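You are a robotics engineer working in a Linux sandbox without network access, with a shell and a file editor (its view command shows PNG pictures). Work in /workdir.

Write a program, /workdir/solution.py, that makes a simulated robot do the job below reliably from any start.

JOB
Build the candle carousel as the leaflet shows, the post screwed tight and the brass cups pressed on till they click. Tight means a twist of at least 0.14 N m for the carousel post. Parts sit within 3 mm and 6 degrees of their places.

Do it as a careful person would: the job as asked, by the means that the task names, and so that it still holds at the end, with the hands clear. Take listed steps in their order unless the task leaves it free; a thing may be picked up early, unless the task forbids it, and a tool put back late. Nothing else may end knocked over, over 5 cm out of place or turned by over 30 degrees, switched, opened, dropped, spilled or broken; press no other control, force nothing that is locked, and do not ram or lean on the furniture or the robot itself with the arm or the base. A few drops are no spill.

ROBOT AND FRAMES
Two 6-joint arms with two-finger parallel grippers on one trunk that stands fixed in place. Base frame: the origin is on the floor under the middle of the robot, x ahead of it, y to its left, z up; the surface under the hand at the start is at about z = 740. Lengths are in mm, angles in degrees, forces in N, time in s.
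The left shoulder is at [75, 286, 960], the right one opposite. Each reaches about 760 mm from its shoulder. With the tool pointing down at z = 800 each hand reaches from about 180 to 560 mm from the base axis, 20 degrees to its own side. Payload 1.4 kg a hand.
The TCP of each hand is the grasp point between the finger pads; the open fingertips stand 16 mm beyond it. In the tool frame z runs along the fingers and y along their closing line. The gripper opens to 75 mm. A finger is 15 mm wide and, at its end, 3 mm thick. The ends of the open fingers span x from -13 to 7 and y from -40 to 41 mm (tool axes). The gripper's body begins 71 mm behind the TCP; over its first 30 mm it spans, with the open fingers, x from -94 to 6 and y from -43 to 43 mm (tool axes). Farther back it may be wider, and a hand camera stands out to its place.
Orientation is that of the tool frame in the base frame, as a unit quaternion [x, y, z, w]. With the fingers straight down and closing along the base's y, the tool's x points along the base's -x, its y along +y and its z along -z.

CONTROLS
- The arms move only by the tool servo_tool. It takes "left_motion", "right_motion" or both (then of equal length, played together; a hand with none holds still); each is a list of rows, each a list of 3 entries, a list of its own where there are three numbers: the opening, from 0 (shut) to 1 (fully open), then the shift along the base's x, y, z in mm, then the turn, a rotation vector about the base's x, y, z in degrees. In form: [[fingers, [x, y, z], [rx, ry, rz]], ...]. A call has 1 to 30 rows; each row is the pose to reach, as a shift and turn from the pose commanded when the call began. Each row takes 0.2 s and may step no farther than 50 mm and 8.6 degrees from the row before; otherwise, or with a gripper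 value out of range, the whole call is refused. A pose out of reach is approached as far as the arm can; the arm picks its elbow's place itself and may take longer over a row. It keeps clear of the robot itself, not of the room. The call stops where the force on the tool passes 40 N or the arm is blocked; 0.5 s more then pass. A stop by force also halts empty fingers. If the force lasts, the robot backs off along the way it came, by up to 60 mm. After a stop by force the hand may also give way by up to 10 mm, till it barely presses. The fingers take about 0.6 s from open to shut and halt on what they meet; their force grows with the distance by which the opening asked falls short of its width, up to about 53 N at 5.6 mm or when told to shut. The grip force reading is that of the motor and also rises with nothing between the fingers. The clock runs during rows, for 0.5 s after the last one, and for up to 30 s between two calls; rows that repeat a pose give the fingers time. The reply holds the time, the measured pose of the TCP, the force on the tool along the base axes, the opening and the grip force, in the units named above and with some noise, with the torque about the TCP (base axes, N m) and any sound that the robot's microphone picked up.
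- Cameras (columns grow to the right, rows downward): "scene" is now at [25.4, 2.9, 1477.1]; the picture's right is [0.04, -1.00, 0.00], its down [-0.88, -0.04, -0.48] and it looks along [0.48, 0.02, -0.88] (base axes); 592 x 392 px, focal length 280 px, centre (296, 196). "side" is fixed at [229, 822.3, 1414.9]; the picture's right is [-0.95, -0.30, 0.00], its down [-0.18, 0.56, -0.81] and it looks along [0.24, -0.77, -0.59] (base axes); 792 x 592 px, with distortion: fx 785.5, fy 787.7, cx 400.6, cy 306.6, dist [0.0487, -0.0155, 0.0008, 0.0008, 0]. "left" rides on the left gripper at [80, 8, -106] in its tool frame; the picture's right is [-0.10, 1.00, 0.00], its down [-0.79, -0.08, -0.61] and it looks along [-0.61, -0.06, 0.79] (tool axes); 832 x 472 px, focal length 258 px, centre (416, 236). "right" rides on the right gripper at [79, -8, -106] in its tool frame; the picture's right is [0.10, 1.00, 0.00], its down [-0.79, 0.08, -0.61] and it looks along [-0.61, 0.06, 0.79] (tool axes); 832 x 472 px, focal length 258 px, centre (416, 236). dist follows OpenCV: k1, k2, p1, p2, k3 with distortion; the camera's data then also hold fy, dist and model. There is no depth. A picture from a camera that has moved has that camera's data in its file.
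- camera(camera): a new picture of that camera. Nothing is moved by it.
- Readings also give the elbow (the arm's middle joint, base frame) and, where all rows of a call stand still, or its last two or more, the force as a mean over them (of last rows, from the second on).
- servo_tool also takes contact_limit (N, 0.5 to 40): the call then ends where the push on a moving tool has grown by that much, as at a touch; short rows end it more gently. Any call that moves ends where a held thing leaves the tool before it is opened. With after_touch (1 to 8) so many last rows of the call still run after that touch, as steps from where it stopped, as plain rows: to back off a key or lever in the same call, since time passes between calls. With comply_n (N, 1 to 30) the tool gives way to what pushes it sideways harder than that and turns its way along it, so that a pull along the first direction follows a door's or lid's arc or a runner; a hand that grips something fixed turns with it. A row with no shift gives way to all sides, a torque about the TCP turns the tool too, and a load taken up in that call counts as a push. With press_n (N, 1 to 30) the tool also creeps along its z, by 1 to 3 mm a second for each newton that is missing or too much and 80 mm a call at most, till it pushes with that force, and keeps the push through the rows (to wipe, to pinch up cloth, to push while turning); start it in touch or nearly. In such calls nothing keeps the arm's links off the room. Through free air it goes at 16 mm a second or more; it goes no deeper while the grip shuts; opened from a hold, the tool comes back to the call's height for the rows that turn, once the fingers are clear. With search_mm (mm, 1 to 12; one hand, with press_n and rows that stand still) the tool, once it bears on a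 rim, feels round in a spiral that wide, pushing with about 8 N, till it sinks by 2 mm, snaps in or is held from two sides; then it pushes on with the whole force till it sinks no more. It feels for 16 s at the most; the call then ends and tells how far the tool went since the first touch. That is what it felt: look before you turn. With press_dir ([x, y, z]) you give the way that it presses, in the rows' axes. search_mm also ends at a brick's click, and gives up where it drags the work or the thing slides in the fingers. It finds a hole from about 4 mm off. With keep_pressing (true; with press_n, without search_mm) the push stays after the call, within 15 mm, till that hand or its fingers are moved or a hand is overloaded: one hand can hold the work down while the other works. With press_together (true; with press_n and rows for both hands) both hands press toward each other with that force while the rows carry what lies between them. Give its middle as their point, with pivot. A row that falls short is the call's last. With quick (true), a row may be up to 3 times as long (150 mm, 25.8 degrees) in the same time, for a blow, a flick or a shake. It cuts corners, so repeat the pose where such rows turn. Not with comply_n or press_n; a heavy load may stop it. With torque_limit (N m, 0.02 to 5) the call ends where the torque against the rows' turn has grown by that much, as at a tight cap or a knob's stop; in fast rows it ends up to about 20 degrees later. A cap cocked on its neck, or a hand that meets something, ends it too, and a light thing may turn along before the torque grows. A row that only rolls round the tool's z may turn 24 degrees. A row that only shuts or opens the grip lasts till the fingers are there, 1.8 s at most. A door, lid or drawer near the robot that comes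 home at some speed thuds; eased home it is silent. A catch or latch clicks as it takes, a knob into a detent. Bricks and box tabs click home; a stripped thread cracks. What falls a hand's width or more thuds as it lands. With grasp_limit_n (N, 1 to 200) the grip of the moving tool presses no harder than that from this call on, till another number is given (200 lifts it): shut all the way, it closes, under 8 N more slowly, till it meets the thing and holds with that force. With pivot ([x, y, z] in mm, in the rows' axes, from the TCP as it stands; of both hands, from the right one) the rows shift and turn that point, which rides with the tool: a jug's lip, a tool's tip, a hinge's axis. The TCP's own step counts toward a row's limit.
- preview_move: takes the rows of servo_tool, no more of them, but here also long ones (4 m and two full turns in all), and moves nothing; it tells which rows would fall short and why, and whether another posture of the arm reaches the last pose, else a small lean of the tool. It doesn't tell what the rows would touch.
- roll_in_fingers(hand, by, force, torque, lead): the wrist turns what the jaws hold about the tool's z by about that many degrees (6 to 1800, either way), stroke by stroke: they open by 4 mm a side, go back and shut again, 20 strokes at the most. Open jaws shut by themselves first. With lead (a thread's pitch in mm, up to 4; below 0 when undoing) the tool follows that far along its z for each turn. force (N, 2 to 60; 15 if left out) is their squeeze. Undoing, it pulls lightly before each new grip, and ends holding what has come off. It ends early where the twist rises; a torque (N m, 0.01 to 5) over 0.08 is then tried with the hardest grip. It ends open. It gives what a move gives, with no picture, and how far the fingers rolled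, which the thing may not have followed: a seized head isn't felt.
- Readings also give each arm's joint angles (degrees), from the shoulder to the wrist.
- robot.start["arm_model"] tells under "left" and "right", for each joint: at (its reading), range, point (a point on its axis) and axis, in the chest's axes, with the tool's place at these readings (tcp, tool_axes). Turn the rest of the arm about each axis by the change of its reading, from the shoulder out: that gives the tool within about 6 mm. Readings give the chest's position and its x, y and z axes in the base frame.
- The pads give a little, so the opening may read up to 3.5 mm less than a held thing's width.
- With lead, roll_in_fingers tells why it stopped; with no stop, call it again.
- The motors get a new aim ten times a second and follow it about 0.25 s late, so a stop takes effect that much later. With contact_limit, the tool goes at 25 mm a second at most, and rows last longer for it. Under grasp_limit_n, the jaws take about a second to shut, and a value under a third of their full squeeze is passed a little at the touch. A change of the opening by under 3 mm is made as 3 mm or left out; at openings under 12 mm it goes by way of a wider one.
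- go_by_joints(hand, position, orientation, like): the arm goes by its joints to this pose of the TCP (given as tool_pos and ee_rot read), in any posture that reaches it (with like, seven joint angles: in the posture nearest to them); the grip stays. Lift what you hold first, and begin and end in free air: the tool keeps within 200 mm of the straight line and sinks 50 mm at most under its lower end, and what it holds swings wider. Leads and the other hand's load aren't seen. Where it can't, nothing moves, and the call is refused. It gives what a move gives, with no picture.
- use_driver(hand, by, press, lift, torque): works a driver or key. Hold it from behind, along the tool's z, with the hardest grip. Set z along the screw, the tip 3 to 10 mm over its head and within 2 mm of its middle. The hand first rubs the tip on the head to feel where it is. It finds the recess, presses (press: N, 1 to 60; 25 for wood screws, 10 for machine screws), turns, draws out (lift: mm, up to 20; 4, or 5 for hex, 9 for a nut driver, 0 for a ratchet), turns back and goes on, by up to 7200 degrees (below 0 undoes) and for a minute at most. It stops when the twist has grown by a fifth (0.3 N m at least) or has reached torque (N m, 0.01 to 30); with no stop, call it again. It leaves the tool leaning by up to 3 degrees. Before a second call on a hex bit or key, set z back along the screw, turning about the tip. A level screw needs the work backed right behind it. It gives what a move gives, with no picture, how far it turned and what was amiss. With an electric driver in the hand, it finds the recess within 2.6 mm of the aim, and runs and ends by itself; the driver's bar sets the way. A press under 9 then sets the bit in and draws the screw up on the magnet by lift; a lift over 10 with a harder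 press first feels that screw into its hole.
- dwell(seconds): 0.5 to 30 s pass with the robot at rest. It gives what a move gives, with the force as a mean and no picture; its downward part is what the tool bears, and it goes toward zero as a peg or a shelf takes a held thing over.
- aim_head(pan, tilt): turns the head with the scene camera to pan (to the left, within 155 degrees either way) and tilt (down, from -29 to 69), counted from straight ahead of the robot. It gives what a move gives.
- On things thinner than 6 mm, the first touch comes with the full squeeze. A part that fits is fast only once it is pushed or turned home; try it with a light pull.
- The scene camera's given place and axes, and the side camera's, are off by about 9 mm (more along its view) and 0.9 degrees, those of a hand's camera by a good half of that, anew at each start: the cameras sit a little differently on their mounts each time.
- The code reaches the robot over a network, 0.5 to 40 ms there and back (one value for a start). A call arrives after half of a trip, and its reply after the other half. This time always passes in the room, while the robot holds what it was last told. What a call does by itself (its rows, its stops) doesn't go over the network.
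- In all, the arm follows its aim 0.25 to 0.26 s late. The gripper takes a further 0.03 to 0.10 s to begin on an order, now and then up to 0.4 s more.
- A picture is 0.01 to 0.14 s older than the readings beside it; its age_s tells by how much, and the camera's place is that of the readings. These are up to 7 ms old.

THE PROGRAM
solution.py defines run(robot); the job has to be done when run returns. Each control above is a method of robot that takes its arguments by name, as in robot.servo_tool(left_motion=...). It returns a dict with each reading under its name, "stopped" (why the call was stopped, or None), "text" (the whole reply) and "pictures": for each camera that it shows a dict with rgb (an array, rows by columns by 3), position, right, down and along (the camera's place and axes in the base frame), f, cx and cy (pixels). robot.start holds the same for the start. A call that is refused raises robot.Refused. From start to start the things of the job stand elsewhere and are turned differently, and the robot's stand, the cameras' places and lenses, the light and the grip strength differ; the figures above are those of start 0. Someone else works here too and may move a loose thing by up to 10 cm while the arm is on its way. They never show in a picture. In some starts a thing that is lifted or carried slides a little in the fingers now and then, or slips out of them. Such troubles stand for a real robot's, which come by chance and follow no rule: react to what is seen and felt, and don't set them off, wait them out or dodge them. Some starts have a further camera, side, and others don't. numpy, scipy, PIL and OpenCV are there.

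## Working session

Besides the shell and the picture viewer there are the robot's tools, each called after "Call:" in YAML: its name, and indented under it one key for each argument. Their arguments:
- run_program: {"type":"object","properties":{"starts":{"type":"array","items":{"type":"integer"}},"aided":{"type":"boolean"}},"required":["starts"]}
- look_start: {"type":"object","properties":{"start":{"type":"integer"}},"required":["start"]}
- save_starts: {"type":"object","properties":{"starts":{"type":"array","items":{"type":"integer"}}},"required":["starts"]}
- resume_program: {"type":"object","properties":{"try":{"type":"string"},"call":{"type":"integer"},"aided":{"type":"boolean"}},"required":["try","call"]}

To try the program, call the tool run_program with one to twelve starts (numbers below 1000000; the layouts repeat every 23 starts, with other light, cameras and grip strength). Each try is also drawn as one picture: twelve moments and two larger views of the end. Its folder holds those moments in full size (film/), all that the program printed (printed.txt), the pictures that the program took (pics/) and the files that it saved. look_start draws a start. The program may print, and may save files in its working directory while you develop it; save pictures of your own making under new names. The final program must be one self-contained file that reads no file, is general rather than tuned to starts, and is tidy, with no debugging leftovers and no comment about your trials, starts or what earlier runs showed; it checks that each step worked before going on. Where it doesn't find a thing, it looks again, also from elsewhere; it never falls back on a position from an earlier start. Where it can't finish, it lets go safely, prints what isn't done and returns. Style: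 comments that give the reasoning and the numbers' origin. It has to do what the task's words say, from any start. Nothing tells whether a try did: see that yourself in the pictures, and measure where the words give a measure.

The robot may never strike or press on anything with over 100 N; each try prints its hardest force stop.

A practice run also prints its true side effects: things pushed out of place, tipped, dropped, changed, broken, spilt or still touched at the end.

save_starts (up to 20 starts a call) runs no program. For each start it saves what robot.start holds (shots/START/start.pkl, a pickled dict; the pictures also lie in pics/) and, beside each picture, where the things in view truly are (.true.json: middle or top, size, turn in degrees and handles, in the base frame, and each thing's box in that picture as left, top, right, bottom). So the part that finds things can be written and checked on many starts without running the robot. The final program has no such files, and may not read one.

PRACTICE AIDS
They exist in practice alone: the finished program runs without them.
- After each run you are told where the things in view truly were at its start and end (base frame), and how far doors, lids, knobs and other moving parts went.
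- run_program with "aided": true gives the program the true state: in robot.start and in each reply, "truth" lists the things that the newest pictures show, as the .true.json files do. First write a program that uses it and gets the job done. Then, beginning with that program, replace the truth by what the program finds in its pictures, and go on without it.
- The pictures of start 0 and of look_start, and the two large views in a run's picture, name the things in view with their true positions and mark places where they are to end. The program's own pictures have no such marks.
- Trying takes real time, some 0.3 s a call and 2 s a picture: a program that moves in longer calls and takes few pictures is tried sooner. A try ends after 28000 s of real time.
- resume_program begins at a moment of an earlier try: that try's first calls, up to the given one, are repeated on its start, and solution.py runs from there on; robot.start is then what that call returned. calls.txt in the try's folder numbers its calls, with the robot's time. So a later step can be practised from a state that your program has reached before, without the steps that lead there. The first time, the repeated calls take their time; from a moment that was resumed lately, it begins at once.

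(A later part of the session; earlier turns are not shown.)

```bash
cd /workdir && cat src/j_handle.py src/k_job.py; cat dev.py; cat see.py; cat ed.py; cat lg.py; cat trk.py; cat build.py
```

```text
# ---------------------------------------------------------------------------------------------
# Taking and putting
# ---------------------------------------------------------------------------------------------

def hover(arm, tool, wanted):
    """The posture that far out from a tool pose, or as far out as the arm reaches."""
    postures, slack = arm.solve(np.array([lifted(tool, d) for d in np.arange(0, wanted + 1, 5.0)]))
    return postures[max(np.argmin(np.r_[slack, 0] > 1) - 1, 0)]


def spun_like(kind, pose, other):
    """A round part's pose, turned about its own axis to match another."""
    return pose @ turn(heading((inv(pose) @ other)[:, 0]) * Z) if kind.round else pose


class Seat:
    """A place for a part: `home` is its pose on the part that bears it, or else on the base."""

    def __init__(self, bench, bearer, number, home):
        self.bench, self.bearer, self.number, self.home = bench, bearer, number, home

    @property
    def pose(self):
        return self.bench.on(self.bearer) @ self.home


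# For each kind: what bears it, its homes there, and how far it sinks from the first touch.
# The post's home is where its thread takes.
FITS = {"post": (None, [shift(25.5 * Z)], 8.5),
        "tree": (None, [shift([*hole, 15]) for hole in HOLES], 5),
        "cup": (None, [shift([*pin, 20]) for pin in PINS], 6),
        "candle": ("cup", [shift(9 * Z)], 15.4),
        "hub": ("post", [shift(126 * Z)], 12),
        "vane": ("hub", [slot @ shift([19.5, 0, 31]) for slot in SLOTS], 13)}


class Hands(Bench):
    def sight(self, shot, part, wide):
        """Updates a loose part's pose from a close picture."""
        prior, upright = part.pose, part.kind.round and abs(part.pose[2, 2]) > 0.98
        lean = 0.3 if upright else 4
        fit = Fit([shot], part.shape, prior, [3, 3, 1.5, lean, lean, 4], (6, 4, 3, 2))
        if wide and fit.share < 0.9:
            about = apply(prior, part.shape.middle)
            start = best_overlap(shot, part.shape, np.array([
                twist([x, y, 0, 0, 0, yaw], about) @ prior for x in range(-15, 16, 3)
                for y in range(-15, 16, 3) for yaw in ([0] if upright else range(-16, 17, 4))]))
            fit = max(fit, Fit([shot], part.shape, start, [6, 6, 1.5, lean, lean, 6]),
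                      key=lambda fit: fit.share)
        if fit.share < 0.45:
            raise Trouble(f"a {part.kind.name} is not where it was")
        part.pose = fit.pose

    def take(self, leg):
        arm, part, grasp = leg.arm, leg.part, leg.grasp
        tool = inv(part.pose) @ leg.take
        arm.opening = grasp.opening
        self.travel(arm, hover(arm, leg.take, 75))
        self.sight(arm.look(), part, True)
        arm.follow([hover(arm, part.pose @ tool, 60)])
        arm.move(lifted(part.pose @ tool, 14), contact_limit=20)
        self.sight(arm.look(), part, False)
        arm.settle(lifted(part.pose @ tool, 14), (1.5, 1.5, 4))
        arm.lean(gap(part.pose @ tool, arm.pose)[:3], rows=5, contact_limit=20)
        arm.settle(part.pose @ tool, (1.2, 1.2, 1.5))
        # The pads centre the part and square it; only what lies along them stays as it was.
        offset = gap(inv(arm.pose) @ part.pose, inv(tool), apply(tool, PAD))
        part.held = twist(offset * [1, 0, 1, 0, 1, 0], PAD) @ inv(tool)
        arm.grip(0, 25)
        if abs(arm.width - grasp.width) > 4:
            raise Trouble(f"the fingers closed to {arm.width:.1f} mm on a {part.kind.name}")
        arm.load, arm.load_width, part.choice = part, arm.width, leg.choice
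        arm.move(shift(30 * Z) @ arm.pose)

    def feel_held(self, shot, part):
        """Updates how the part lies in the fingers, in which it may have slid."""
        prior = shot.tool @ part.held
        fit = Fit([shot], part.shape, prior, [1, 0.5, 1, 0.7, 3, 0.7], (5, 3, 2, 2), axes=shot.tool)
        if fit.share < 0.7:
            slid = best_overlap(shot, part.shape, np.array([
                shot.tool @ twist([x, 0, z, 0, pitch, 0], PAD) @ part.held for x in range(-6, 7, 2)
                for z in range(-4, 11, 2) for pitch in range(-24, 25, 4)]))
            fit = max(fit, Fit([shot], part.shape, prior, [4, 0.5, 4, 1, 12, 1], start=slid,
                               axes=shot.tool), key=lambda fit: fit.share)
        part.held = inv(shot.tool) @ fit.pose

    def find_seat(self, shot, bearer, wide):
        """Updates the base and the part that bears a seat."""
        load = shot.arm.load
        held = (shot.mask(load.shape, shot.tool @ load.held, 1) if load
                else np.zeros(shot.hidden.shape, np.uint8))
        rotor = sum(shot.mask(p.shape, p.pose, 2) for p in self.built("hub") + self.built("vane"))
        fit = Fit([shot], self.group(), self.base,
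                  [5, 5, 3, 0.5, 0.5, 3] if wide else [2, 2, 2, 0.3, 0.3, 1],
                  (10, 6, 4, 3, 2) if wide else (4, 3, 2), covered=[held + rotor])
        if fit.share < 0.4:
            raise Trouble("the base is not where it was")
        self.set_base(fit.pose)
        if bearer:
            start, spin = bearer.pose, 0.1
            if bearer.kind.name == "hub":
                start, spin = best_turn([shot], HUB, bearer.pose, 60), 20
            fit = Fit([shot], self.group(bearer), bearer.pose, [0.7, 0.7, 0.5, 0.5, 0.5, spin],
                      (4, 3, 2), start=start, covered=[held])
            bearer.home = inv(self.on(bearer.seat.bearer)) @ fit.pose
            self.set_base(self.base)

    def target(self, leg, height):
        """The tool pose in which the held part is that far above its goal."""
        part = leg.part
        goal = leg.seat.pose if leg.seat else leg.goal
        return shift(height * Z) @ spun_like(part.kind, goal, leg.put @ part.held) @ inv(part.held)

    def observe(self, leg, wide=False):
        """A new picture of part and seat; returns how far the part is from its home."""
        shot = leg.arm.look()
        self.feel_held(shot, leg.part)
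        self.find_seat(shot, leg.seat.bearer, wide)
        return (leg.arm.pose @ leg.part.held - leg.seat.pose)[:3, 3]

    def let_go(self, leg):
        arm = leg.arm
        arm.grip(min(leg.grasp.width + 10, 75))
        self.back_out(arm)

    def back_out(self, arm, distance=40):
        arm.move(arm.tool(hover(arm, arm.pose, distance)), 0.3)

    def set_down(self, leg):
        arm, part = leg.arm, leg.part
        self.travel(arm, hover(arm, self.target(leg, 0), 35))
        self.feel_held(arm.look(), part)
        arm.move(self.target(leg, 10))
        lead = arm.lead
        arm.lean(gap(self.target(leg, -7), arm.pose)[2] * Z, rows=6)
        arm.relax(lead)
        part.pose = arm.pose @ part.held
        self.let_go(leg)

    def insert(self, leg):
        """Lowers the held part into its seat; returns the lead with which the arm floats.

        Friction and play let each move miss by about a mm, which is as much as the chamfers
        forgive. So a part that lands on the rim is looked at and drawn across to its seat.
        """
        arm, depth = leg.arm, FITS[leg.part.kind.name][2]
        self.travel(arm, hover(arm, self.target(leg, 0), depth + 35))
        self.observe(leg, True)
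        error = np.zeros(3)
        for _ in range(5):
            arm.move(self.target(leg, depth + 12), 0.3)
            for k in range(4):
                miss = self.observe(leg) - error
                if k == 3 or norm(miss[:2]) < 0.8 and miss[2] < depth + 6:
                    break
                arm.lean((depth + 4) * Z - miss)
            lead = arm.lead
            arm.lean((depth + 2) * Z - miss, (depth - PUSH) * Z - miss, rows=4)
            for k in range(3):
                miss = self.observe(leg)
                if miss[2] - error[2] < depth - 2.5:
                    arm.lean((arm.reading - arm.aim)[2, 3] * Z - (miss[2] + 8) * Z, rows=5)
                    if self.observe(leg)[2] < 2.5:
                        return lead
                    break
                # One picture leaves the distance open by a mm or so; the touch settles it.
                sight = leg.seat.pose[:3, 3] + depth * Z - (arm.pose @ arm.mount)[:3, 3]
                error = sight / sight[2] * np.clip(miss[2] - depth, -1.5, 1.5)
                if k < 2:
                    self.drag(arm, (error - miss) * [1, 1, 0])
            arm.relax(lead)
            arm.lean(8 * Z)
        raise Trouble(f"a {leg.part.kind.name} does not go into its seat")

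    def drag(self, arm, way):
        """Draws a part over a rim, further than it has to go by what friction holds back."""
        far, side = way + 4 * unit(way), np.cross(Z, unit(way))
        arm.lean(*[far * k / 6 + (-1) ** k * side for k in range(1, 7)], way, rows=1)


PUSH = 12.0


# ---------------------------------------------------------------------------------------------
# The job
# ---------------------------------------------------------------------------------------------

class Builder(Hands):
    def __init__(self, robot):
        super().__init__(robot)
        self.tight = False

    def free_seats(self, name):
        bearer, homes, _ = FITS[name]
        taken = [(part.seat.bearer, part.seat.number) for part in self.built(name)]
        return [Seat(self, b, k, home) for b in (self.built(bearer) if bearer else [None])
                for k, home in enumerate(homes) if (b, k) not in taken]

    def plan(self, name):
        """The cheapest next carry; parts are only set down on the way if that is much easier."""
        seats = self.free_seats(name)
        parts = [arm.load for arm in self.arms if arm.load] or self.loose(name)
        if not parts:
            raise Trouble(f"no loose {name} is in sight")
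        rooms = [self.room(part) for part in parts]
        leg = min((Leg(self.arms, part, seats, room) for part, room in zip(parts, rooms)),
                  key=lambda leg: leg.cost)
        for part, room in zip(parts, rooms):
            if leg.cost > (5 if part is parts[0] else 9):
                leg = min(leg, Leg(self.arms, part, seats, room,
                                   *resting_places(part.kind, part, room, self.bare)),
                          key=lambda leg: leg.cost)
        if not np.isfinite(leg.cost):
            raise Trouble(f"no hand can bring a {name} to its seat")
        return leg

    def click(self, leg):
        """Presses a cup on, harder and harder till it snaps."""
        leg.arm.grip(0)
        for step in (16, 8, 8, 8, 6, 6):
            stopped = leg.arm.lean(-step * Z)
            if "snap" in leg.arm.heard() or "click" in leg.arm.heard():
                return
            if stopped:
                break
        raise Trouble("a cup did not click")

    def screw(self, post):
        """Turns the post home, stroke by stroke."""
        spins = np.array([turn(a * Z) for a in range(180, -181, -4)])
        room, options = self.room(post), []
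        for arm, grasp in itertools.product(self.arms, GRASPS["post"][2:8]):
            tools = shift(post.pose[:3, 3]) @ spins @ grasp.pose
            postures, slack = arm.solve(tools)
            good = ((slack > 5) & (arm.solve(lifted(tools, 35))[1] > 0)
                    & (room.clearance(arm, postures, 45) > 10))
            runs, count = ndimage.label(good)
            options += [((runs == k).sum() - 10 * grasp.cost + postures[runs == k, 2].min() / 10,
                         arm, tools[runs == k]) for k in range(1, count + 1)]
        if not options:
            raise Trouble("no hand can turn the post")
        _, arm, tools = max(options, key=lambda option: option[0])
        first = post.pose[:3, 3].copy()

        def arc(sink=0.0, back=0.0):
            """A stroke round the post; `back` of what the base has drifted is undone on the way."""
            drift = post.pose[:3, 3] - first
            return arm.solve(np.array([shift(drift * [1 - b, 1 - b, 1] - sink * Z) @ tool for b, tool
                                       in zip(np.linspace(0, back, len(tools)), tools)]))[0]

        def thread_left():
            shot = arm.look()
            self.find_seat(shot, None, True)
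            fit = Fit([shot], POST, post.pose, [0.5, 0.5, 3, 0.5, 0.5, 1], (5, 3, 2))
            post.home = shift((inv(self.base) @ fit.pose)[2, 3] * Z)
            self.set_base(self.base)
            return post.home[2, 3] - 20

        arm.opening = 45
        self.travel(arm, hover(arm, tools[0], 60))
        thread_left()
        arm.move(arm.tool(arc()[0]))
        left = thread_left()
        for _ in range(30):
            arm.settle(arm.tool(arc()[0]), (1, 1, 3))
            lead = arm.lead
            arm.grip(0, 40)
            arm.follow(arc(12)[:1])
            stopped = arm.follow(arc(13, 0.5), 1.0 if left > 1.3 else 0.6, torque_limit=0.25)
            arm.relax(lead)
            arm.grip(45)
            arm.follow(arc()[:np.abs(arc() - arm.posture).sum(1).argmin() + 1][::-1])
            left = thread_left()
            if stopped and "torque" in stopped and left < 0.8:
                self.tight, post.home = True, shift(20 * Z)
                self.set_base(self.base)
                return self.back_out(arm, 60)
        raise Trouble("the post does not get tight")

    def carry(self, leg):
        arm, part = leg.arm, leg.part
        part.failures[leg.choice] += 3  # stays only if this carry goes wrong
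        if not arm.load:
            self.take(leg)
        if leg.seat:
            self.install(leg)
        else:
            self.set_down(leg)
        part.failures[leg.choice] -= 3

    def install(self, leg):
        arm, part = leg.arm, leg.part
        lead = self.insert(leg)
        if part.kind.name == "cup":
            self.click(leg)
        arm.relax(lead)
        part.seat, part.home = leg.seat, leg.seat.home
        if part.kind.name == "hub":
            part.home = inv(leg.seat.bearer.pose) @ spun_like(part.kind, leg.seat.pose,
                                                              arm.pose @ part.held)
        self.set_base(self.base)
        self.let_go(leg)
        self.check(arm.look(), part)

    def check(self, shot, part):
        self.find_seat(shot, part.seat.bearer, False)
        return Fit([shot], part.shape, part.pose, [0.5, 0.5, 4, 2, 2, 2], (6, 4, 3, 2))

    def retreat(self):
        """Stops pushing, frees fingers that hold no part, and rises out of whatever is near."""
        for arm in self.busy:
            arm.relax(0)
            if not arm.load and arm.opening == 0:
                arm.grip(min(arm.width + 12, 75))
            self.back_out(arm, 30)

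    def next_kind(self):
        held = [arm.load.kind.name for arm in self.arms if arm.load]
        return next(iter(held + [name for name, kind in KINDS.items()
                                 if len(self.built(name)) < kind.count]), None)

    def step(self):
        if self.built("post") and not self.tight:
            self.screw(self.built("post")[0])
        else:
            self.carry(self.plan(self.next_kind()))

    def build(self):
        troubles, unsure = 0, False
        while self.next_kind() and troubles < 6:
            try:
                if unsure:
                    self.retreat()
                    self.look_again(troubles - 1)
                    unsure = False
                self.step()
            except Trouble as trouble:
                print("Trouble:", trouble)
                troubles, unsure = troubles + 1, True
"development only: recording, checkpoints, overlays"
import pickle,os,sys,time,numpy as np,cv2,main
np.set_printoptions(precision=1,suppress=True,linewidth=190)
class Rec:
    def __init__(s,robot,n=0): s.r=robot; s.start=robot.start; s.Refused=robot.Refused; s.n=n; s.log=[]; s.shots=[]; s.marks={}
    def __getattr__(s,name):
        if name.startswith('_'): raise AttributeError(name)
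        def call(**k):
            r=getattr(s.r,name)(**k); s.n+=1; s.log.append((s.n,name,k,{a:b for a,b in r.items() if a!='pictures'})); return r
        return call
R=None
def install(robot,n=0):
    global R; R=Rec(robot,n); look=main.Arm.look; init=main.Fit.__init__
    def look2(a):
        s=look(a); s.rec=dict(n=R.n,arm=a.name,eye=s.eye,tool=s.tool,width=s.width,f=s.f,centre=s.centre,fits=[],tag=sys._getframe(1).f_code.co_name); R.shots.append(s.rec); return s
    def init2(f,shots,shape,prior,*a,**k):
        init(f,shots,shape,prior,*a,**k)
        if len(shots)==1 and hasattr(shots[0],'rec') and shots[0].rec['tag']!='pictures':
            name=[n for n,v in vars(main).items() if v is getattr(shape,'first',shape)]; shots[0].rec['fits'].append(dict(shape=name[0] if name else '?',pose=f.pose,prior=prior,share=f.share,count=f.count,doubt=f.doubt))
    main.Arm.look=look2; main.Fit.__init__=init2; return R
class P(pickle.Pickler):
    def persistent_id(s,o):
        if isinstance(o,Rec): return ('robot',)
        if isinstance(o,main.Kind): return ('kind',o.name)
        if isinstance(o,main.Shape): return ('shape',[n for n,v in vars(main).items() if v is o][0])
        if isinstance(o,main.Shot): return ('none',)
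class U(pickle.Unpickler):
    def persistent_load(s,p): return R if p[0]=='robot' else main.KINDS[p[1]] if p[0]=='kind' else getattr(main,p[1]) if p[0]=='shape' else None
def mark(job,label=''):
    for a in job.arms: a.reply={k:v for k,v in a.reply.items() if k!='pictures'}
    with open(f'ck_{R.n}.pkl','wb') as f: P(f).dump(job)
    R.marks[R.n]=label
def load(path):
    return U(open(path,'rb')).load()
def save(): pickle.dump(dict(log=R.log,shots=R.shots,marks=R.marks),open('dev.pkl','wb'))
def begin(robot,cls):
    "a fresh job, or the checkpoint named in /workdir/resume.txt if this is a resumed try"
    if robot.start.get('clock',0)>0 or 'left_tool_pos' not in robot.start:
        d,n=open('/workdir/resume.txt').read().split(); install(robot,int(n)); job=load(f'/workdir/runs/{d}/ck_{n}.pkl'); job.__class__=cls; return job,True
    return cls(install(robot)),False
class J(main.Builder):
  def observe(s,leg,wide=False):
    m=super().observe(leg,wide); s.tr.append('%.1f,%.1f,%.1f'%tuple(m[:3])); return m
  def drag(s,arm,way): s.tr.append('D'); super().drag(arm,way)
  def click(s,leg):
    n=R.n
    try: super().click(leg)
    finally: s.tr.append('click %d %s'%(R.n-n-1,leg.arm.force))
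  def check(s,shot,part):
    f=super().check(shot,part); s.tr.append('chk %s %.2f'%(main.gap(f.pose,part.pose)[2:5],f.share))
  def step(s):
    mark(s); s.tr=[]; s.t0=time.time(); n=R.n
    try: super().step()
    finally: print(n,*s.tr)
  def carry(s,leg):
    s.tr+=[leg.part.kind.name,leg.arm.name[0],leg.choice%len(main.GRASPS[leg.part.kind.name]),'%s%.1f %.0fs'%('=' if leg.seat else '>',leg.cost,time.time()-s.t0)]; super().carry(leg)
  def screw(s,post):
    b=s.base; super().screw(post); s.tr+=['screw',main.gap(s.base,b)[[0,1,5]]]
  def take_stock(s,shots):
    super().take_stock(shots); print(R.n,'stock',s.base[:2,3],*['%s%d'%(n[:2],len(s.loose(n))) for n in main.KINDS],[(p.kind.name,round(main.tilt(p.pose))) for p in s.parts if p.kind.round and main.tilt(p.pose)>10])
def go(robot,until=None):
    import traceback
    job,resumed=begin(robot,J)
    try:
        if not resumed: job.first_look()
        job.build()
    except Exception: print(traceback.format_exc()[-700:])
    finally: save()
"development only: python see.py RUN START n1 n2 .. -> v/a.png with overlays; no numbers lists the shots"
import sys,glob,pickle,os,cv2,numpy as np,main,vw
np.set_printoptions(precision=1,suppress=True,linewidth=190)
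def opened(run,k):
    d=f'/workdir/runs/{int(run):03d}_start{k}'; D=pickle.load(open(d+'/dev.pkl','rb')); F=sorted(glob.glob(d+'/pics/*.png'),key=lambda f:int(os.path.basename(f).split('_')[0]))
    for s,f in zip(D['shots'][::-1],F[::-1]): s['file']=f
    D['by']={s['n']:s for s in D['shots']}; return D
def shot(s):
    S=main.Shot(dict(rgb=np.ascontiguousarray(cv2.imread(s['file'])[...,::-1]),f=s['f'],cx=s['centre'][0]+.5,cy=s['centre'][1]+.5),s['eye']); S.tool=s['tool']; S.width=s['width']; S.hidden=S.mask(main.gripper(S.width),S.tool,2).astype(np.float32); return S
def draw(S,fits,half=(110,90),z=2,at=None):
    c=np.int32(S.project(main.apply(S.tool,[0,0,12]) if at is None else at)); x0=int(np.clip(c[0]-half[0],0,832-2*half[0])); y0=int(np.clip(c[1]-half[1],0,472-2*half[1]))
    im=cv2.resize(np.ascontiguousarray(S.raw[y0:y0+2*half[1],x0:x0+2*half[0],::-1]),None,fx=z,fy=z,interpolation=cv2.INTER_CUBIC); im=np.uint8(255*(im/255)**.75)
    for shape,pose in fits:
        e=main.find_edges(S,shape,pose,2); uv=S.project(main.apply(pose,e[0]))
        for p,q,w in zip(uv,e[2],e[3]): cv2.circle(im,tuple(np.int32((p-[x0,y0]+.5)*z)),0,(0,255,0) if w>.2 and main.norm(p-q)<1.1 else (255,0,255),-1)
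    return im
if __name__=='__main__':
    o=dict(a.split('=') for a in sys.argv[1:] if '=' in a); A=[a for a in sys.argv[1:] if '=' not in a]; ims=[]; lab=[]
    if len(A)==2:
        for s in opened(*A)['shots']:
            if s['tag']!='pictures': print(s['n'],s['arm'][0],s['tag'],*['%s %.2f/%d %s'%(f['shape'],f['share'],f['count'],main.gap(f['pose'],f['prior'])) for f in s['fits']])
        sys.exit()
    k=A[1]
    for a in A[2:]:
        if ':' in a: k,a=a.split(':')
        s=opened(A[0],k)['by'][int(a)]; last={f['shape']:f for f in s['fits']}; h=int(o.get('h',90))
        ims.append(draw(shot(s),[] if 'raw' in o else [(getattr(main,n),f['pose']) for n,f in last.items() if n!='?'],(min(int(h*1.2),416),min(h,236)),float(o.get('z',2)))); lab.append(f'{k}:{a}')
    vw.montage(ims,int(o.get('c',3)),'v/a.png',lab)
"development only: small editing helpers"
def sub(f,a,b):
    f='/workdir/src/'+f; s=open(f).read(); assert s.count(a)==1,(f,a,s.count(a)); open(f,'w').write(s.replace(a,b))
def between(f,a,b,new):
    f='/workdir/src/'+f; s=open(f).read(); assert s.count(a)==1,(f,a,s.count(a)); i=s.index(a); j=s.index(b,i+1) if b else len(s); open(f,'w').write(s[:i]+new+s[j:])
"development only: python lg.py RUN START from to"
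import sys,see,numpy as np,main
D=see.opened(*sys.argv[1:3]); a,b=map(int,sys.argv[3:5])
for n,name,k,r in D['log']:
    if a<=n<=b and name!='camera':
        h=k.get('hand') or ('left' if 'left_motion' in k else 'right'); rows=k.get(h+'_motion'); extra=[l for l in r['text'].split('\n') if not l.startswith(('left_','right_','left j','right j','clock','chest','head'))]
        print(n,h[0],name[:5] if not rows else '%dx o%.0f %s'%(len(rows),rows[-1][0]*75,np.array(rows[-1][1])),{x:v for x,v in k.items() if 'motion' not in x and x not in('press_dir','hand')} or '','t%.1f'%r['clock'],np.array(r[h+'_tool_pos']),'F',np.array(r[h+'_contact_force']),'Mz',r[h+'_moment'][2],'w',r[h+'_gripper_width'],' | '.join(extra)[:int(sys.argv[5]) if len(sys.argv)>5 else 200])
"development only: python trk.py RUN START x y z [from to step]: crops round a place over time"
import sys,see,vw,cv2
from main import *
D=see.opened(*sys.argv[1:3]); c=np.array(sys.argv[3:6],float); a,b,n=map(int,(sys.argv[6:9] or (0,9999,12))); ims=[];lab=[]
for s in D['shots']:
    p=(c-s['eye'][:3,3])@s['eye'][:3,:3]; uv=p[:2]/p[2]*s['f']+s['centre']
    if a<=s['n']<=b and p[2]>30 and 10<uv[0]<820 and 10<uv[1]<460:
        S=see.shot(s)
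        if S.sees(uv[None])[0]: h=int(min(70*258/p[2],200)); ims.append(see.draw(S,[],(h,h),90/h,c)); lab.append(s['n'])
k=np.unique(np.linspace(0,len(ims)-1,n).round().astype(int)); vw.montage([ims[i] for i in k],6,'v/a.png',[lab[i] for i in k])
import glob,sys
src=''.join(open(f).read() for f in sorted(glob.glob('/workdir/src/*.py')))
open('/workdir/main.py','w').write(src)
```

```bash
cd /workdir && cat runs/023_start0/printed.txt | cut -c1-420; echo ------; cat runs/023_start3/printed.txt | cut -c1-420; ls runs/023_start3; ls runs
```

```text
50 stock [448.5  -4. ] po1 tr4 cu4 ca4 hu1 va6 []
50 post r 5 =2.1 1s 1.8,2.8,44.0 -2.7,-1.2,16.3 0.2,-0.1,16.5 1.2,0.7,13.7 -0.6,-0.8,10.1 -0.4,-0.4,-0.3 -0.5,-0.4,-0.2 chk [-0.1 -0.1  0.1] 0.96
76 screw [-0.7  1.9 -1.2]
148 tree l 4 =2.5 2s 0.8,-1.3,39.0 -0.9,-0.8,20.5 -0.5,-0.4,8.3 -0.4,-0.3,1.7 -0.5,-0.3,2.0 chk [ 0.6  0.1 -0.5] 0.87
173 tree r 3 =2.6 2s 3.3,1.0,47.5 0.6,-1.3,16.3 0.7,1.4,11.7 0.7,0.0,10.3 0.6,-0.7,4.9 D 0.6,-0.8,5.1 D 0.6,-0.7,5.3 2.0,0.6,15.9 0.1,-1.1,7.4 0.2,-1.2,8.0 2.1,0.9,13.1 0.4,-1.2,5.9 D 0.6,-1.3,6.1 D 0.7,-1.2,6.4 2.5,0.9,18.1 0.5,-1.4,6.8 0.3,-1.0,11.0 0.6,-1.1,6.8 D 0.7,-1.1,6.9 D 0.8,-1.1,6.9 2.8,2.1,16.3 0.5,-1.3,7.2 0.6,-1.4,7.3 D 0.7,-1.3,7.3 D 0.8,-1.3,7.3 1.1,1.8,16.7 0.7,1.3,14.4 0.7,1.3,14.5 0.7,1.2,14.5 0.9,
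Trouble: a tree does not go into its seat
292 stock [447.7  -1.3] po0 tr3 cu4 ca4 hu1 va6 [('hub', 180)]
292 tree r 3 >4.8 2s
300 tree r 4 =2.6 1s 4.8,0.9,42.4 -0.2,-1.6,15.5 0.2,-0.0,13.3 -0.3,0.3,8.7 -0.6,0.3,8.7 D -1.0,0.5,3.5 -1.2,0.7,3.8 -0.6,1.9,16.1 -2.0,-0.4,9.5 -1.0,0.2,12.3 -1.2,0.2,5.0 D -1.3,0.2,5.2 D -1.3,0.2,5.3 0.3,1.4,17.0 -1.1,0.1,9.0 -1.2,-0.1,9.5 -1.2,-0.1,9.6 -1.4,0.2,5.7 D -1.4,0.2,5.8 D -1.3,0.3,5.9 0.4,-0.2,14.1 -0.3,-0.4,11.9 -1.1,-0.3,11.2 -1.6,-0.0,6.0 D -1.6,0.1,6.0 D -1.6,0.1,6.0 -0.5,1.5,16.0 -2.0,0.6,9.8 -1.1,1
Trouble: a tree does not go into its seat
416 stock [447.3  -1.1] po0 tr3 cu4 ca4 hu1 va6 [('cup', 180), ('hub', 180)]
416 tree r 4 >4.7 3s
424 tree r 4 =2.6 2s 2.6,1.1,43.5 -2.4,-1.4,14.1 1.6,1.1,13.3 1.3,1.0,8.4 1.3,1.0,8.6 -1.3,-0.2,2.1 -1.2,-0.3,2.4 chk [ 0.1 -0.2 -0. ] 0.89
451 tree r 7 =2.6 1s -3.9,-2.8,41.1 -1.0,-0.5,17.3 -1.5,-1.7,9.2 -0.7,-0.7,7.1 0.6,0.3,7.6 3.7,3.0,7.1 D 4.0,3.2,6.8 D -7.6,-6.3,5.3 1.3,3.4,16.1 -2.0,-1.2,10.8 -3.0,-2.1,8.2 -0.3,-1.2,8.8 3.1,1.7,5.8 D 0.2,-0.8,5.5 D -1.9,-2.0,4.8 -3.8,-3.4,11.1 2.5,2.0,13.1 1.7,1.5,10.1 3.1,2.7,8.6 8.3,7.4,5.1 D 0.0,1.0,4.8 D 2.8,2.4,5.1 -5.1,-2.8,12.5 -0.5,-0.2,12.3 -0.2,-0.1,10.1 -1.0,-0.8,8.9 6.8,5.1,5.4 D 1.9,1.1,5.4 D -2.0,-2.
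Trouble: a tree does not go into its seat
575 stock [449.5   1.3] po0 tr2 cu4 ca4 hu1 va6 []
575
Trouble: no hand can bring a tree to its seat
606 stock [450.6   0.9] po0 tr2 cu4 ca4 hu1 va6 []
606
Trouble: no hand can bring a tree to its seat
637 stock [449.6   0.3] po0 tr2 cu4 ca4 hu1 va6 [('cup', 180)]
637 tree r 7 =9.0 2s 0.8,0.3,41.9 -1.7,-0.7,16.0 -1.1,0.4,8.8 -1.2,0.4,8.8 1.3,0.3,8.8 8.8,6.3,5.6 D 1.2,0.4,3.8 D -0.2,-0.5,-0.2 0.0,-0.4,-0.4 chk [ 0.1  0.1 -0.7] 0.67
660 tree r 7 =2.6 0s -3.1,-3.3,44.9 1.1,-0.9,17.9 0.4,0.2,8.0 2.7,1.7,6.3 D 2.3,1.8,5.9 D -1.3,-0.9,5.3 -2.1,-1.4,11.1 -0.8,-0.2,12.4 0.5,0.3,11.4 -0.7,-0.5,9.4 0.8,0.5,5.7 D -0.0,-0.4,5.3 D 0.2,0.0,5.3 -2.4,-1.0,11.4 -1.2,0.1,12.3 -2.5,-2.5,9.9 -0.2,-0.7,7.8 4.6,2.8,6.8 D 1.2,0.4,5.9 D -2.6,-1.8,4.9 -2.8,-2.5,11.8 2.3,1.3,13.6 2.7,1.8,9.2 -0.7,-0.7,6.2 3.4,2.6,6.3 D -0.2,0.2,5.3 D -1.7,-1.3,5.0 -1.8,-0.5,12.7 -0.1,0
Trouble: a tree does not go into its seat
------
50 stock [384.3 -41.3] po1 tr4 cu4 ca4 hu1 va6 []
50 post r 6 =2.4 1s 0.9,-1.5,40.7 -2.2,-1.3,20.2 -0.3,0.2,14.8 0.1,0.5,11.5 -0.8,-0.6,-1.0 -0.8,-0.5,-0.9 chk [-0.5 -0.3  0.4] 0.96
78 screw [-0.9 -0.2  1. ]
154 tree r 3 =2.5 3s 0.2,-1.6,43.1 1.2,-0.9,19.4 -0.5,0.3,8.8 -0.8,0.3,1.2 -0.8,0.4,1.2 chk [-0.6 -0.5 -0. ] 0.90
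177 tree r 3 =2.5 2s 0.0,2.5,43.5 -0.8,0.9,18.7 -1.4,0.3,8.7 -1.3,0.1,8.1 0.2,-0.4,8.7 0.5,-0.1,0.3 0.6,-0.1,0.6 chk [-0.2  0.4 -0.7] 0.88
204 tree r 4 =2.5 1s -1.1,-0.3,45.3 1.8,-1.0,16.2 0.1,0.6,12.3 -0.9,0.1,9.1 -1.4,-0.3,7.8 0.2,0.2,0.5 0.2,0.3,0.6 chk [ 0.6  0.  -0.3] 0.88
232 tree r 7 =2.9 0s -4.8,-3.9,39.0 -2.2,0.8,16.8 -0.3,0.2,8.5 2.7,2.5,5.9 D 2.0,2.1,5.4 D -6.5,-4.0,5.7 -0.8,-0.6,15.7 2.7,2.4,11.9 -2.7,-1.6,9.0 -2.0,-2.8,-0.4 -1.0,-1.8,-0.3 chk [-0.5  0.8 -1.1] 0.72
268 cup r 4 =2.1 4s 4.1,2.4,42.8 0.5,-0.6,18.3 -0.5,0.1,10.9 -0.5,-0.3,2.4 -0.3,-0.3,2.4 click 6 [-2.8 -4.4 21.2]
Trouble: a cup did not click
324 stock [385.3 -41.1] po0 tr0 cu4 ca4 hu1 va6 []
324 cup r 4 >4.3 3s
332 cup r 4 =2.2 4s 0.9,1.5,40.0 -0.6,-0.5,18.5 -0.5,-0.2,11.1 -0.5,-0.4,2.5 -0.5,-0.5,2.5 -0.9,-1.9,14.0 0.5,-0.3,14.5 1.2,0.6,11.0 -0.2,-0.2,9.0 -0.6,-0.5,3.1 -0.6,-0.6,3.1 -1.9,-1.7,14.1 0.7,1.0,12.8 0.4,0.8,11.2 -1.1,-0.7,7.8 -0.8,-0.6,3.4 -0.7,-0.6,3.3 -2.6,-2.5,12.4 1.4,1.4,14.4 0.4,0.5,10.8 -0.7,-0.7,3.3 -0.7,-0.7,3.3 -1.7,-1.8,11.2 0.4,0.5,14.9 1.0,1.3,13.0 -1.1,-0.7,8.3 -0.7,-0.6,3.3 -0.7,-0.5,3.1
Trouble: a cup does not go into its seat
440 stock [385.3 -41.2] po0 tr0 cu4 ca4 hu1 va6 []
440 cup r 4 >4.4 3s
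448 cup r 4 =2.2 3s 2.5,1.5,40.5 -0.1,-0.4,19.9 0.0,-0.0,11.1 -0.8,-0.4,2.5 -0.8,-0.4,2.6 -0.7,-0.4,15.2 -0.2,0.2,13.8 -0.0,0.2,10.5 -0.6,-0.6,2.8 -0.6,-0.5,2.8 -1.1,-1.1,15.2 -0.4,-0.2,12.6 0.5,0.7,11.2 0.6,0.8,10.4 -0.7,-0.4,3.0 -0.5,-0.4,3.0 -0.7,-1.3,17.2 -0.0,-0.5,10.8 -0.6,-0.8,3.5 -0.5,-0.5,3.3 -1.8,-1.9,9.5 0.2,0.3,14.8 0.8,1.0,14.0 -1.5,-1.3,7.0 1.3,1.6,7.4 D 1.3,1.6,7.5 D 1.1,1.5,7.7
Trouble: a cup does not go into its seat
551 stock [385.9 -41.1] po0 tr0 cu4 ca4 hu1 va6 []
551 cup r 4 >4.4 3s
559 cup r 5 =2.2 4s 4.0,-1.4,40.3 -2.4,-1.4,12.8 -1.3,-0.4,12.7 0.3,1.0,10.4 0.9,1.6,10.6 0.2,0.8,5.4 D -0.2,-0.1,1.4 -0.0,-0.0,1.3 click 3 [-5.2 -2.9 17.9] chk [ 0.2 -0.   0.4] 0.86
591 cup l 4 =2.2 3s 0.9,-2.9,41.3 -0.6,-0.3,19.9 -0.9,0.1,9.0 -0.8,-0.2,8.4 -0.1,0.9,2.3 -0.0,1.0,2.3 click 6 [-4.8  6.3 25.6] chk [1.3 1.2 1. ] 0.89
623 cup r 5 =2.2 1s -1.0,2.4,39.6 -1.8,1.7,18.4 -0.8,0.1,10.0 -1.1,-0.6,9.1 0.6,-1.3,9.5 3.4,0.1,2.8 3.5,0.3,2.7 -1.7,-2.5,12.9 -0.4,-0.3,12.2 1.6,0.8,10.2 2.3,1.5,10.3 0.4,0.4,1.5 2.9,1.2,1.5 click 1 [-5.2 -1.8 14.2] chk [-0.2  0.   0.4] 0.84
666 cup r 6 =2.6 0s 0.2,-1.8,41.9 -1.1,-1.1,16.9 2.5,-1.0,8.2 3.8,0.7,6.5 0.2,1.1,6.8 -0.7,1.3,2.3 -0.7,1.3,2.3 click 6 [-7.6 -5.1 22.9]
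Trouble: a cup did not click
727 stock [385.4 -40.6] po0 tr0 cu1 ca4 hu1 va6 []
727 cup r 6 >4.3 3s
735 cup l 3 =2.8 1s 0.2,-1.7,41.1 -1.0,-0.4,17.1 0.2,-0.4,12.5 0.6,-0.6,11.0 -0.7,0.4,8.9 -0.7,0.3,2.4 -0.8,0.3,2.3 click 4 [-1.5  0.3 19.8] chk [1.1 0.4 1.1] 0.98
769 candle r 4 =2.1 3s 2.2,5.5,56.4 -0.6,1.2,29.5 -1.4,0.3,20.0 -1.4,0.0,19.0 -0.1,-0.7,18.4 5.0,6.6,8.8 5.2,7.6,-1.8 chk [-0.5 -0.4  0.5] 0.59
797 candle r 5 =2.1 3s 0.0,-3.1,55.3 -0.5,-1.0,27.5 1.2,1.2,21.5 -1.2,-0.2,19.0 -1.4,-0.4,18.6 2.3,3.5,7.9 2.7,4.1,7.2 -1.4,-1.6,26.9 -0.8,-0.7,20.8 -1.6,-0.8,18.8 -0.6,0.4,18.6 1.3,1.9,11.1 1.3,1.8,10.8 -4.0,-1.8,24.3 -0.6,-1.3,21.3 0.4,-0.6,19.8 2.5,1.5,17.2 D 2.6,1.7,16.9 D 2.7,1.9,16.7 -0.3,-0.4,24.1 -0.8,-0.7,22.1 1.5,2.2,9.1 3.8,5.4,4.7 -1.8,-2.6,26.8 -3.7,-4.9,19.9 -0.3,-0.4,19.5 0.7,0.8,8.2 2.0,2.5,8.6
Trouble: a candle does not go into its seat
904 stock [385.6 -41. ] po0 tr0 cu0 ca3 hu1 va6 []
904 candle r 5 >4.2 3s
912 candle r 5 =2.1 2s 0.0,-1.1,56.9 -0.9,-1.7,28.3 0.6,0.6,20.3 0.4,0.3,20.1 3.6,5.5,6.4 4.7,7.1,4.5 -3.3,-4.3,27.4 -4.1,-4.8,18.5 0.8,0.5,18.2 0.4,0.1,18.2 1.7,2.0,8.9 1.8,2.0,8.8 -4.0,-1.7,24.7 -1.5,-1.2,21.6 0.3,0.1,18.6 2.1,2.5,7.2 2.5,2.9,6.7 -4.7,-5.2,22.9 1.3,0.9,22.7 1.9,1.6,20.8 -0.6,-1.0,16.2 1.7,1.9,7.7 2.0,2.3,7.3 -2.8,-2.2,24.6 -1.4,-0.8,21.7 -1.3,-0.6,19.9 -0.7,-0.1,19.0 1.9,2.3,7.4 2.1,2.5,7.3
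Trouble: a candle does not go into its seat
calls.txt
ck_154.pkl
ck_177.pkl
ck_204.pkl
ck_232.pkl
ck_268.pkl
ck_324.pkl
ck_332.pkl
ck_440.pkl
ck_448.pkl
ck_50.pkl
ck_551.pkl
ck_559.pkl
ck_591.pkl
ck_623.pkl
ck_666.pkl
ck_727.pkl
ck_735.pkl
ck_769.pkl
ck_78.pkl
ck_797.pkl
ck_904.pkl
ck_912.pkl
dev.pkl
film
film.png
pics
printed.txt
solution.py
003_start0
004_start0
005_start0
006_start0
006_start12
006_start19
006_start3
006_start4
006_start8
007_start0
007_start3
008_start3
009_start3
010_start3
011_start3
012_start3
013_start3
014_start3
015_start3
016_start3
017_start0
017_start3
018_start0
018_start3
019_start0
020_start0
021_start0
022_start0
022_start3
023_start0
023_start3
```

View /workdir/start0/pics/000_scene.png

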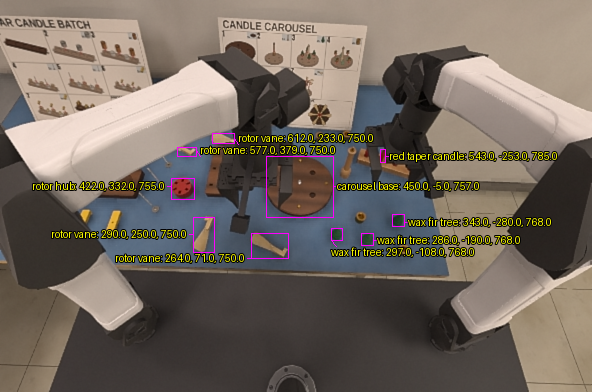

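```bash
cd /workdir && python lg.py 23 3 769 825 120 | cut -c1-230; python see.py 23 3 | awk '$1>=769 && $1<=812' | cut -c1-260
```

```text
770 l 20x o34 [-151.1  388.9  158.1]  t1146.2 [230.6 430.6 980.6] F [1.2 0.9 1.7] Mz 0.02 w 34.0 
771 r 11x o28 [ 238.    77.9 -104.1]  t1148.9 [ 465.6 -352.4  876.3] F [-0.5 -0.1 -0.1] Mz 0.0 w 28.2 
773 r 2x o28 [  1.4   0.8 -15.4]  t1149.9 [ 468.8 -352.   861.3] F [-5.   0.5  0. ] Mz -0.04 w 28.2 
774 r 5x o28 [ -0.4  -0.  -46. ] {'contact_limit': 20} t1152.2 [ 469.7 -351.9  817.7] F [0.5 0.1 0.1] Mz 0.01 w 28.2 
776 r 2x o28 [ 0.8  0.5 -4.2]  t1153.2 [ 470.2 -351.7  813. ] F [-0.9  0.6  0.1] Mz 0.0 w 28.2 
777 r 5x o28 [  0.1   0.3 -14.7] {'contact_limit': 20} t1154.7 [ 471.2 -351.8  797.6] F [-0.1 -1.   0.1] Mz 0.0 w 28.2 
778 r 2x o0 [0. 0. 0.] {'grasp_limit_n': 25} t1156.4 [ 468.8 -351.5  795.8] F [-1.4  0.7  1.5] Mz -0.01 w 12.9 
779 r 3x o0 [-0.9 -1.  30.2]  t1157.6 [ 466.5 -351.6  821.4] F [ 0.  -0.4 -0.5] Mz 0.0 w 12.9 
780 r 16x o0 [-85.3 380.8  52. ]  t1161.4 [384.   30.1 881.7] F [0.1 0.2 0.2] Mz 0.02 w 12.9 
782 r 4x o0 [ -0.5  -1.4 -24.1]  t1162.9 [383.2  28.3 854.7] F [-2.8 -2.4 -1.1] Mz -0.01 w 12.9 
784 r 3x o0 [  0.   -1.5 -10.1]  t1164.1 [383.2  27.8 845.4] F [0.2 0.2 0.1] Mz -0.05 w 12.9 
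786 r 3x o0 [ 1.4 -0.4 -0.7]  t1165.3 [383.6  26.8 844.9] F [ 2.5  3.2 -0.9] Mz -0.04 w 12.9 
788 r 3x o0 [ 1.4 -0.1  0.3]  t1166.6 [384.5  26.6 844.3] F [-0.5 -1.1  0.2] Mz -0.01 w 12.9 
790 r 8x o0 [ -0.6   0.2 -15. ]  t1168.8 [385.1  28.2 832.5] F [0.  0.4 0.7] Mz -0.02 w 12.9 
792 r 5x o0 [ -0.7  -0.4 -12.3]  t1170.5 [384.8  28.5 825. ] F [4.1 3.7 3.7] Mz 0.01 w 12.9 
794 r 2x o0 [1.7 2.1 8. ]  t1171.6 [385.1  28.6 825.1] F [-0.3 -0.2  0.8] Mz 0.0 w 12.9 
795 r 2x o24 [0. 0. 0.] {'grasp_limit_n': 200} t1172.7 [385.1  28.6 825.2] F [-1.2 -0.6 -0.8] Mz -0.03 w 24.0 
796 r 5x o24 [-0.9  0.1 41.3]  t1174.3 [384.7  27.6 860.8] F [ 0.2 -0.2 -0.8] Mz 0.01 w 24.0 
798 r 13x o28 [  81.2 -337.     7.4]  t1180.1 [ 466.9 -307.2  871. ] F [2.8 0.1 0. ] Mz 0.02 w 27.9 
800 r 3x o28 [ -0.6   0.5 -16.4]  t1181.3 [ 467.2 -307.7  858.4] F [0.1 1.1 1.3] Mz 0.0 w 27.9 
801 r 5x o28 [ -0.5   0.  -45.9] {'contact_limit': 20} t1183.7 [ 466.6 -307.9  812.6] F [0.2 0.4 1.2] Mz -0.02 w 27.9 
803 r 2x o28 [ 1.7 -0.3 -3.7]  t1184.6 [ 466.8 -308.1  807.8] F [-1.6  0.9 -0.2] Mz -0.03 w 27.9 
804 r 2x o28 [ 1.5 -0.4  0.3]  t1185.5 [ 468.3 -308.1  807.6] F [-1.7  0.1  0.3] Mz -0.01 w 27.9 
805 r 5x o28 [ -0.5  -0.2 -13.3] {'contact_limit': 20} t1187.0 [ 469.  -308.7  795.5] F [-0.4  1.  -0.4] Mz -0.05 w 27.9 
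806 r 2x o0 [0. 0. 0.] {'grasp_limit_n': 25} t1188.6 [ 468.5 -308.7  794.2] F [-0.6 -0.8  1. ] Mz 0.0 w 12.9 
807 r 3x o0 [ 0.4  0.6 30.6]  t1189.7 [ 466.6 -308.7  820.4] F [ 0.8  0.5 -0.3] Mz 0.0 w 12.9 
808 r 14x o0 [-161.9  255.    49. ]  t1193.1 [308.5 -54.3 874.4] F [-0.8 -0.1  0.7] Mz 0.02 w 12.9 
810 r 5x o0 [  3.9   6.4 -25. ]  t1194.9 [310.5 -48.7 848.2] F [-0.9  0.3  0.4] Mz 0.0 w 12.9 
812 r 3x o0 [ 0.1  0.8 -8.2]  t1196.1 [311.8 -46.5 841.9] F [-0.5 -0.2  0.3] Mz 0.02 w 12.9 
814 r 3x o0 [-1.4 -1.2 -2. ]  t1197.4 [310.1 -47.8 838.9] F [ 1.2 -0.4  0.4] Mz -0.02 w 12.9 
816 r 3x o0 [1.3 0.2 0.3]  t1198.7 [310.4 -48.1 838.5] F [-0.8 -0.7  0.1] Mz 0.0 w 12.9 
818 r 8x o0 [  0.4  -0.1 -15.2]  t1201.0 [311.3 -48.1 824.8] F [-0.4  0.6  0.8] Mz -0.05 w 12.9 
820 r 5x o0 [ -0.8  -0.4 -13.8]  t1202.7 [310.8 -47.8 823.7] F [-1.2 -0.5  9.6] Mz 0.01 w 12.9 
822 r 3x o0 [ 0.9  0.7 14.2]  t1203.9 [311.1 -47.9 824.1] F [-1.1 -0.9 -0.7] Mz -0.01 w 12.9 
823 r 3x o0 [0.5 0.2 8. ]  t1205.0 [311.4 -47.9 827.2] F [-0.7  0.9 -1.8] Mz -0.01 w 12.9 
824 r 10x o0 [ 0.3  1.4 14.5]  t1207.5 [312.3 -46.8 846.1] F [ 1.7  1.6 -1. ] Mz -0.03 w 12.9 
769 l install BASE 0.80/809 [-0.8 -1.2  1.1 -0.1 -0.   0. ] CUP 0.98/66 [-0.6  0.3  1.1  0.4  1.1  0. ]
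772 r take CANDLE 0.62/52 [ 1.5  0.8 -0.4 -0.  -0.   0.3] CANDLE 0.56/52 [-1.2  1.1 -0.3 -0.   0.   0.6]
775 r take CANDLE 0.62/73 [ 2.3 -0.2 -2.2  0.1 -0.   2.2]
781 r observe CANDLE 0.82/44 [ 2.1  3.1  1.3  2.9 -2.1  0. ] BASE 0.90/467 [-0.9 -0.9 -2.2  0.3  0.  -0.4] CUP 0.98/51 [-0.  -0.   0.3 -0.1  0.2  0. ]
783 r observe CANDLE 0.86/44 [-0.3  0.   0.8 -1.   1.6 -0. ] BASE 0.91/531 [ 0.1 -0.2 -0.2 -0.   0.   0.1] CUP 0.96/45 [-0.1 -0.2  0.1  0.1  0.  -0. ]
785 r observe CANDLE 0.77/44 [-0.5 -0.6 -0.1 -1.1  0.7  0. ] BASE 0.89/567 [ 0.1 -0.4  0.2  0.  -0.1 -0.1] CUP 0.98/45 [-0.  -0.1  0.1  0.   0.  -0. ]
787 r observe CANDLE 0.80/44 [ 0.   0.1 -0.1  0.1 -0.1  0. ] BASE 0.89/567 [ 0.7 -0.2  0.2  0.  -0.   0. ] CUP 0.98/45 [-0.  -0.1  0.1  0.   0.1 -0. ]
789 r observe CANDLE 0.77/44 [ 0.1  0.   0.  -0.1 -0.   0. ] BASE 0.91/566 [-0.3  0.2 -0.1 -0.   0.  -0. ] CUP 1.00/45 [-0.1  0.   0.1  0.   0.  -0. ]
791 r observe CANDLE 0.43/42 [ 0.6  0.8  0.2  0.8 -0.6  0. ] CANDLE 0.70/37 [ 3.9  5.   2.2  5.9 -4.6  0. ] BASE 0.88/636 [-0.2  0.  -0.  -0.1 -0.1  0. ] CUP 0.90/51 [-0.1 -0.1  0.2  0.  -0.   0. ]
793 r observe CANDLE 0.58/38 [-0.6 -0.5 -0.3 -0.6  0.7  0. ] CANDLE 0.76/37 [ 0.2  1.  -2.8  0.7  0.9  0.1] BASE 0.89/681 [-0.   0.1  0.1  0.1 -0.1  0. ] CUP 0.96/54 [-0.1 -0.   0.2  0.  -0.1  0. ]
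797 r install BASE 0.88/577 [ 0.   0.   0.1  0.   0.2 -0.1] CUP 0.78/107 [ 0.   0.   0.1 -0.1 -0.1 -0. ] CANDLE 0.59/64 [-0.3 -0.1 -0.5 -0.4  0.5 -0.1]
799 r take CANDLE 0.63/63 [-0.6  0.3 -1.4 -0.  -0.  -5. ] CANDLE 0.62/63 [ 2.7  0.3  0.   0.  -0.  -0.1]
802 r take CANDLE 0.70/84 [ 2.9 -0.  -2.   0.1 -0.  -1.8]
809 r observe CANDLE 0.68/57 [-0.2  0.4 -0.   0.7 -0.4 -0. ] CANDLE 0.90/58 [-1.9 -2.5  4.2  3.5 -3.2 -0.1] BASE 0.83/653 [-0.4  1.2 -0.1 -0.2  0.3  0.4] CUP 0.93/59 [-0.5 -0.4  0.1 -0.1  0.1 -0. ]
811 r observe CANDLE 0.79/57 [-0.2 -0.1  0.3  0.4  0.  -0. ] BASE 0.84/650 [-0.3 -0.1  0.5  0.  -0.  -0.1] CUP 0.88/52 [-0.3  0.   0.1  0.   0.   0. ]
```

```bash
cd /workdir && python see.py 23 3 775 781 789 791 793 797 817 819 821 h=50 z=3.5 c=3
```

```text
(no output)
```

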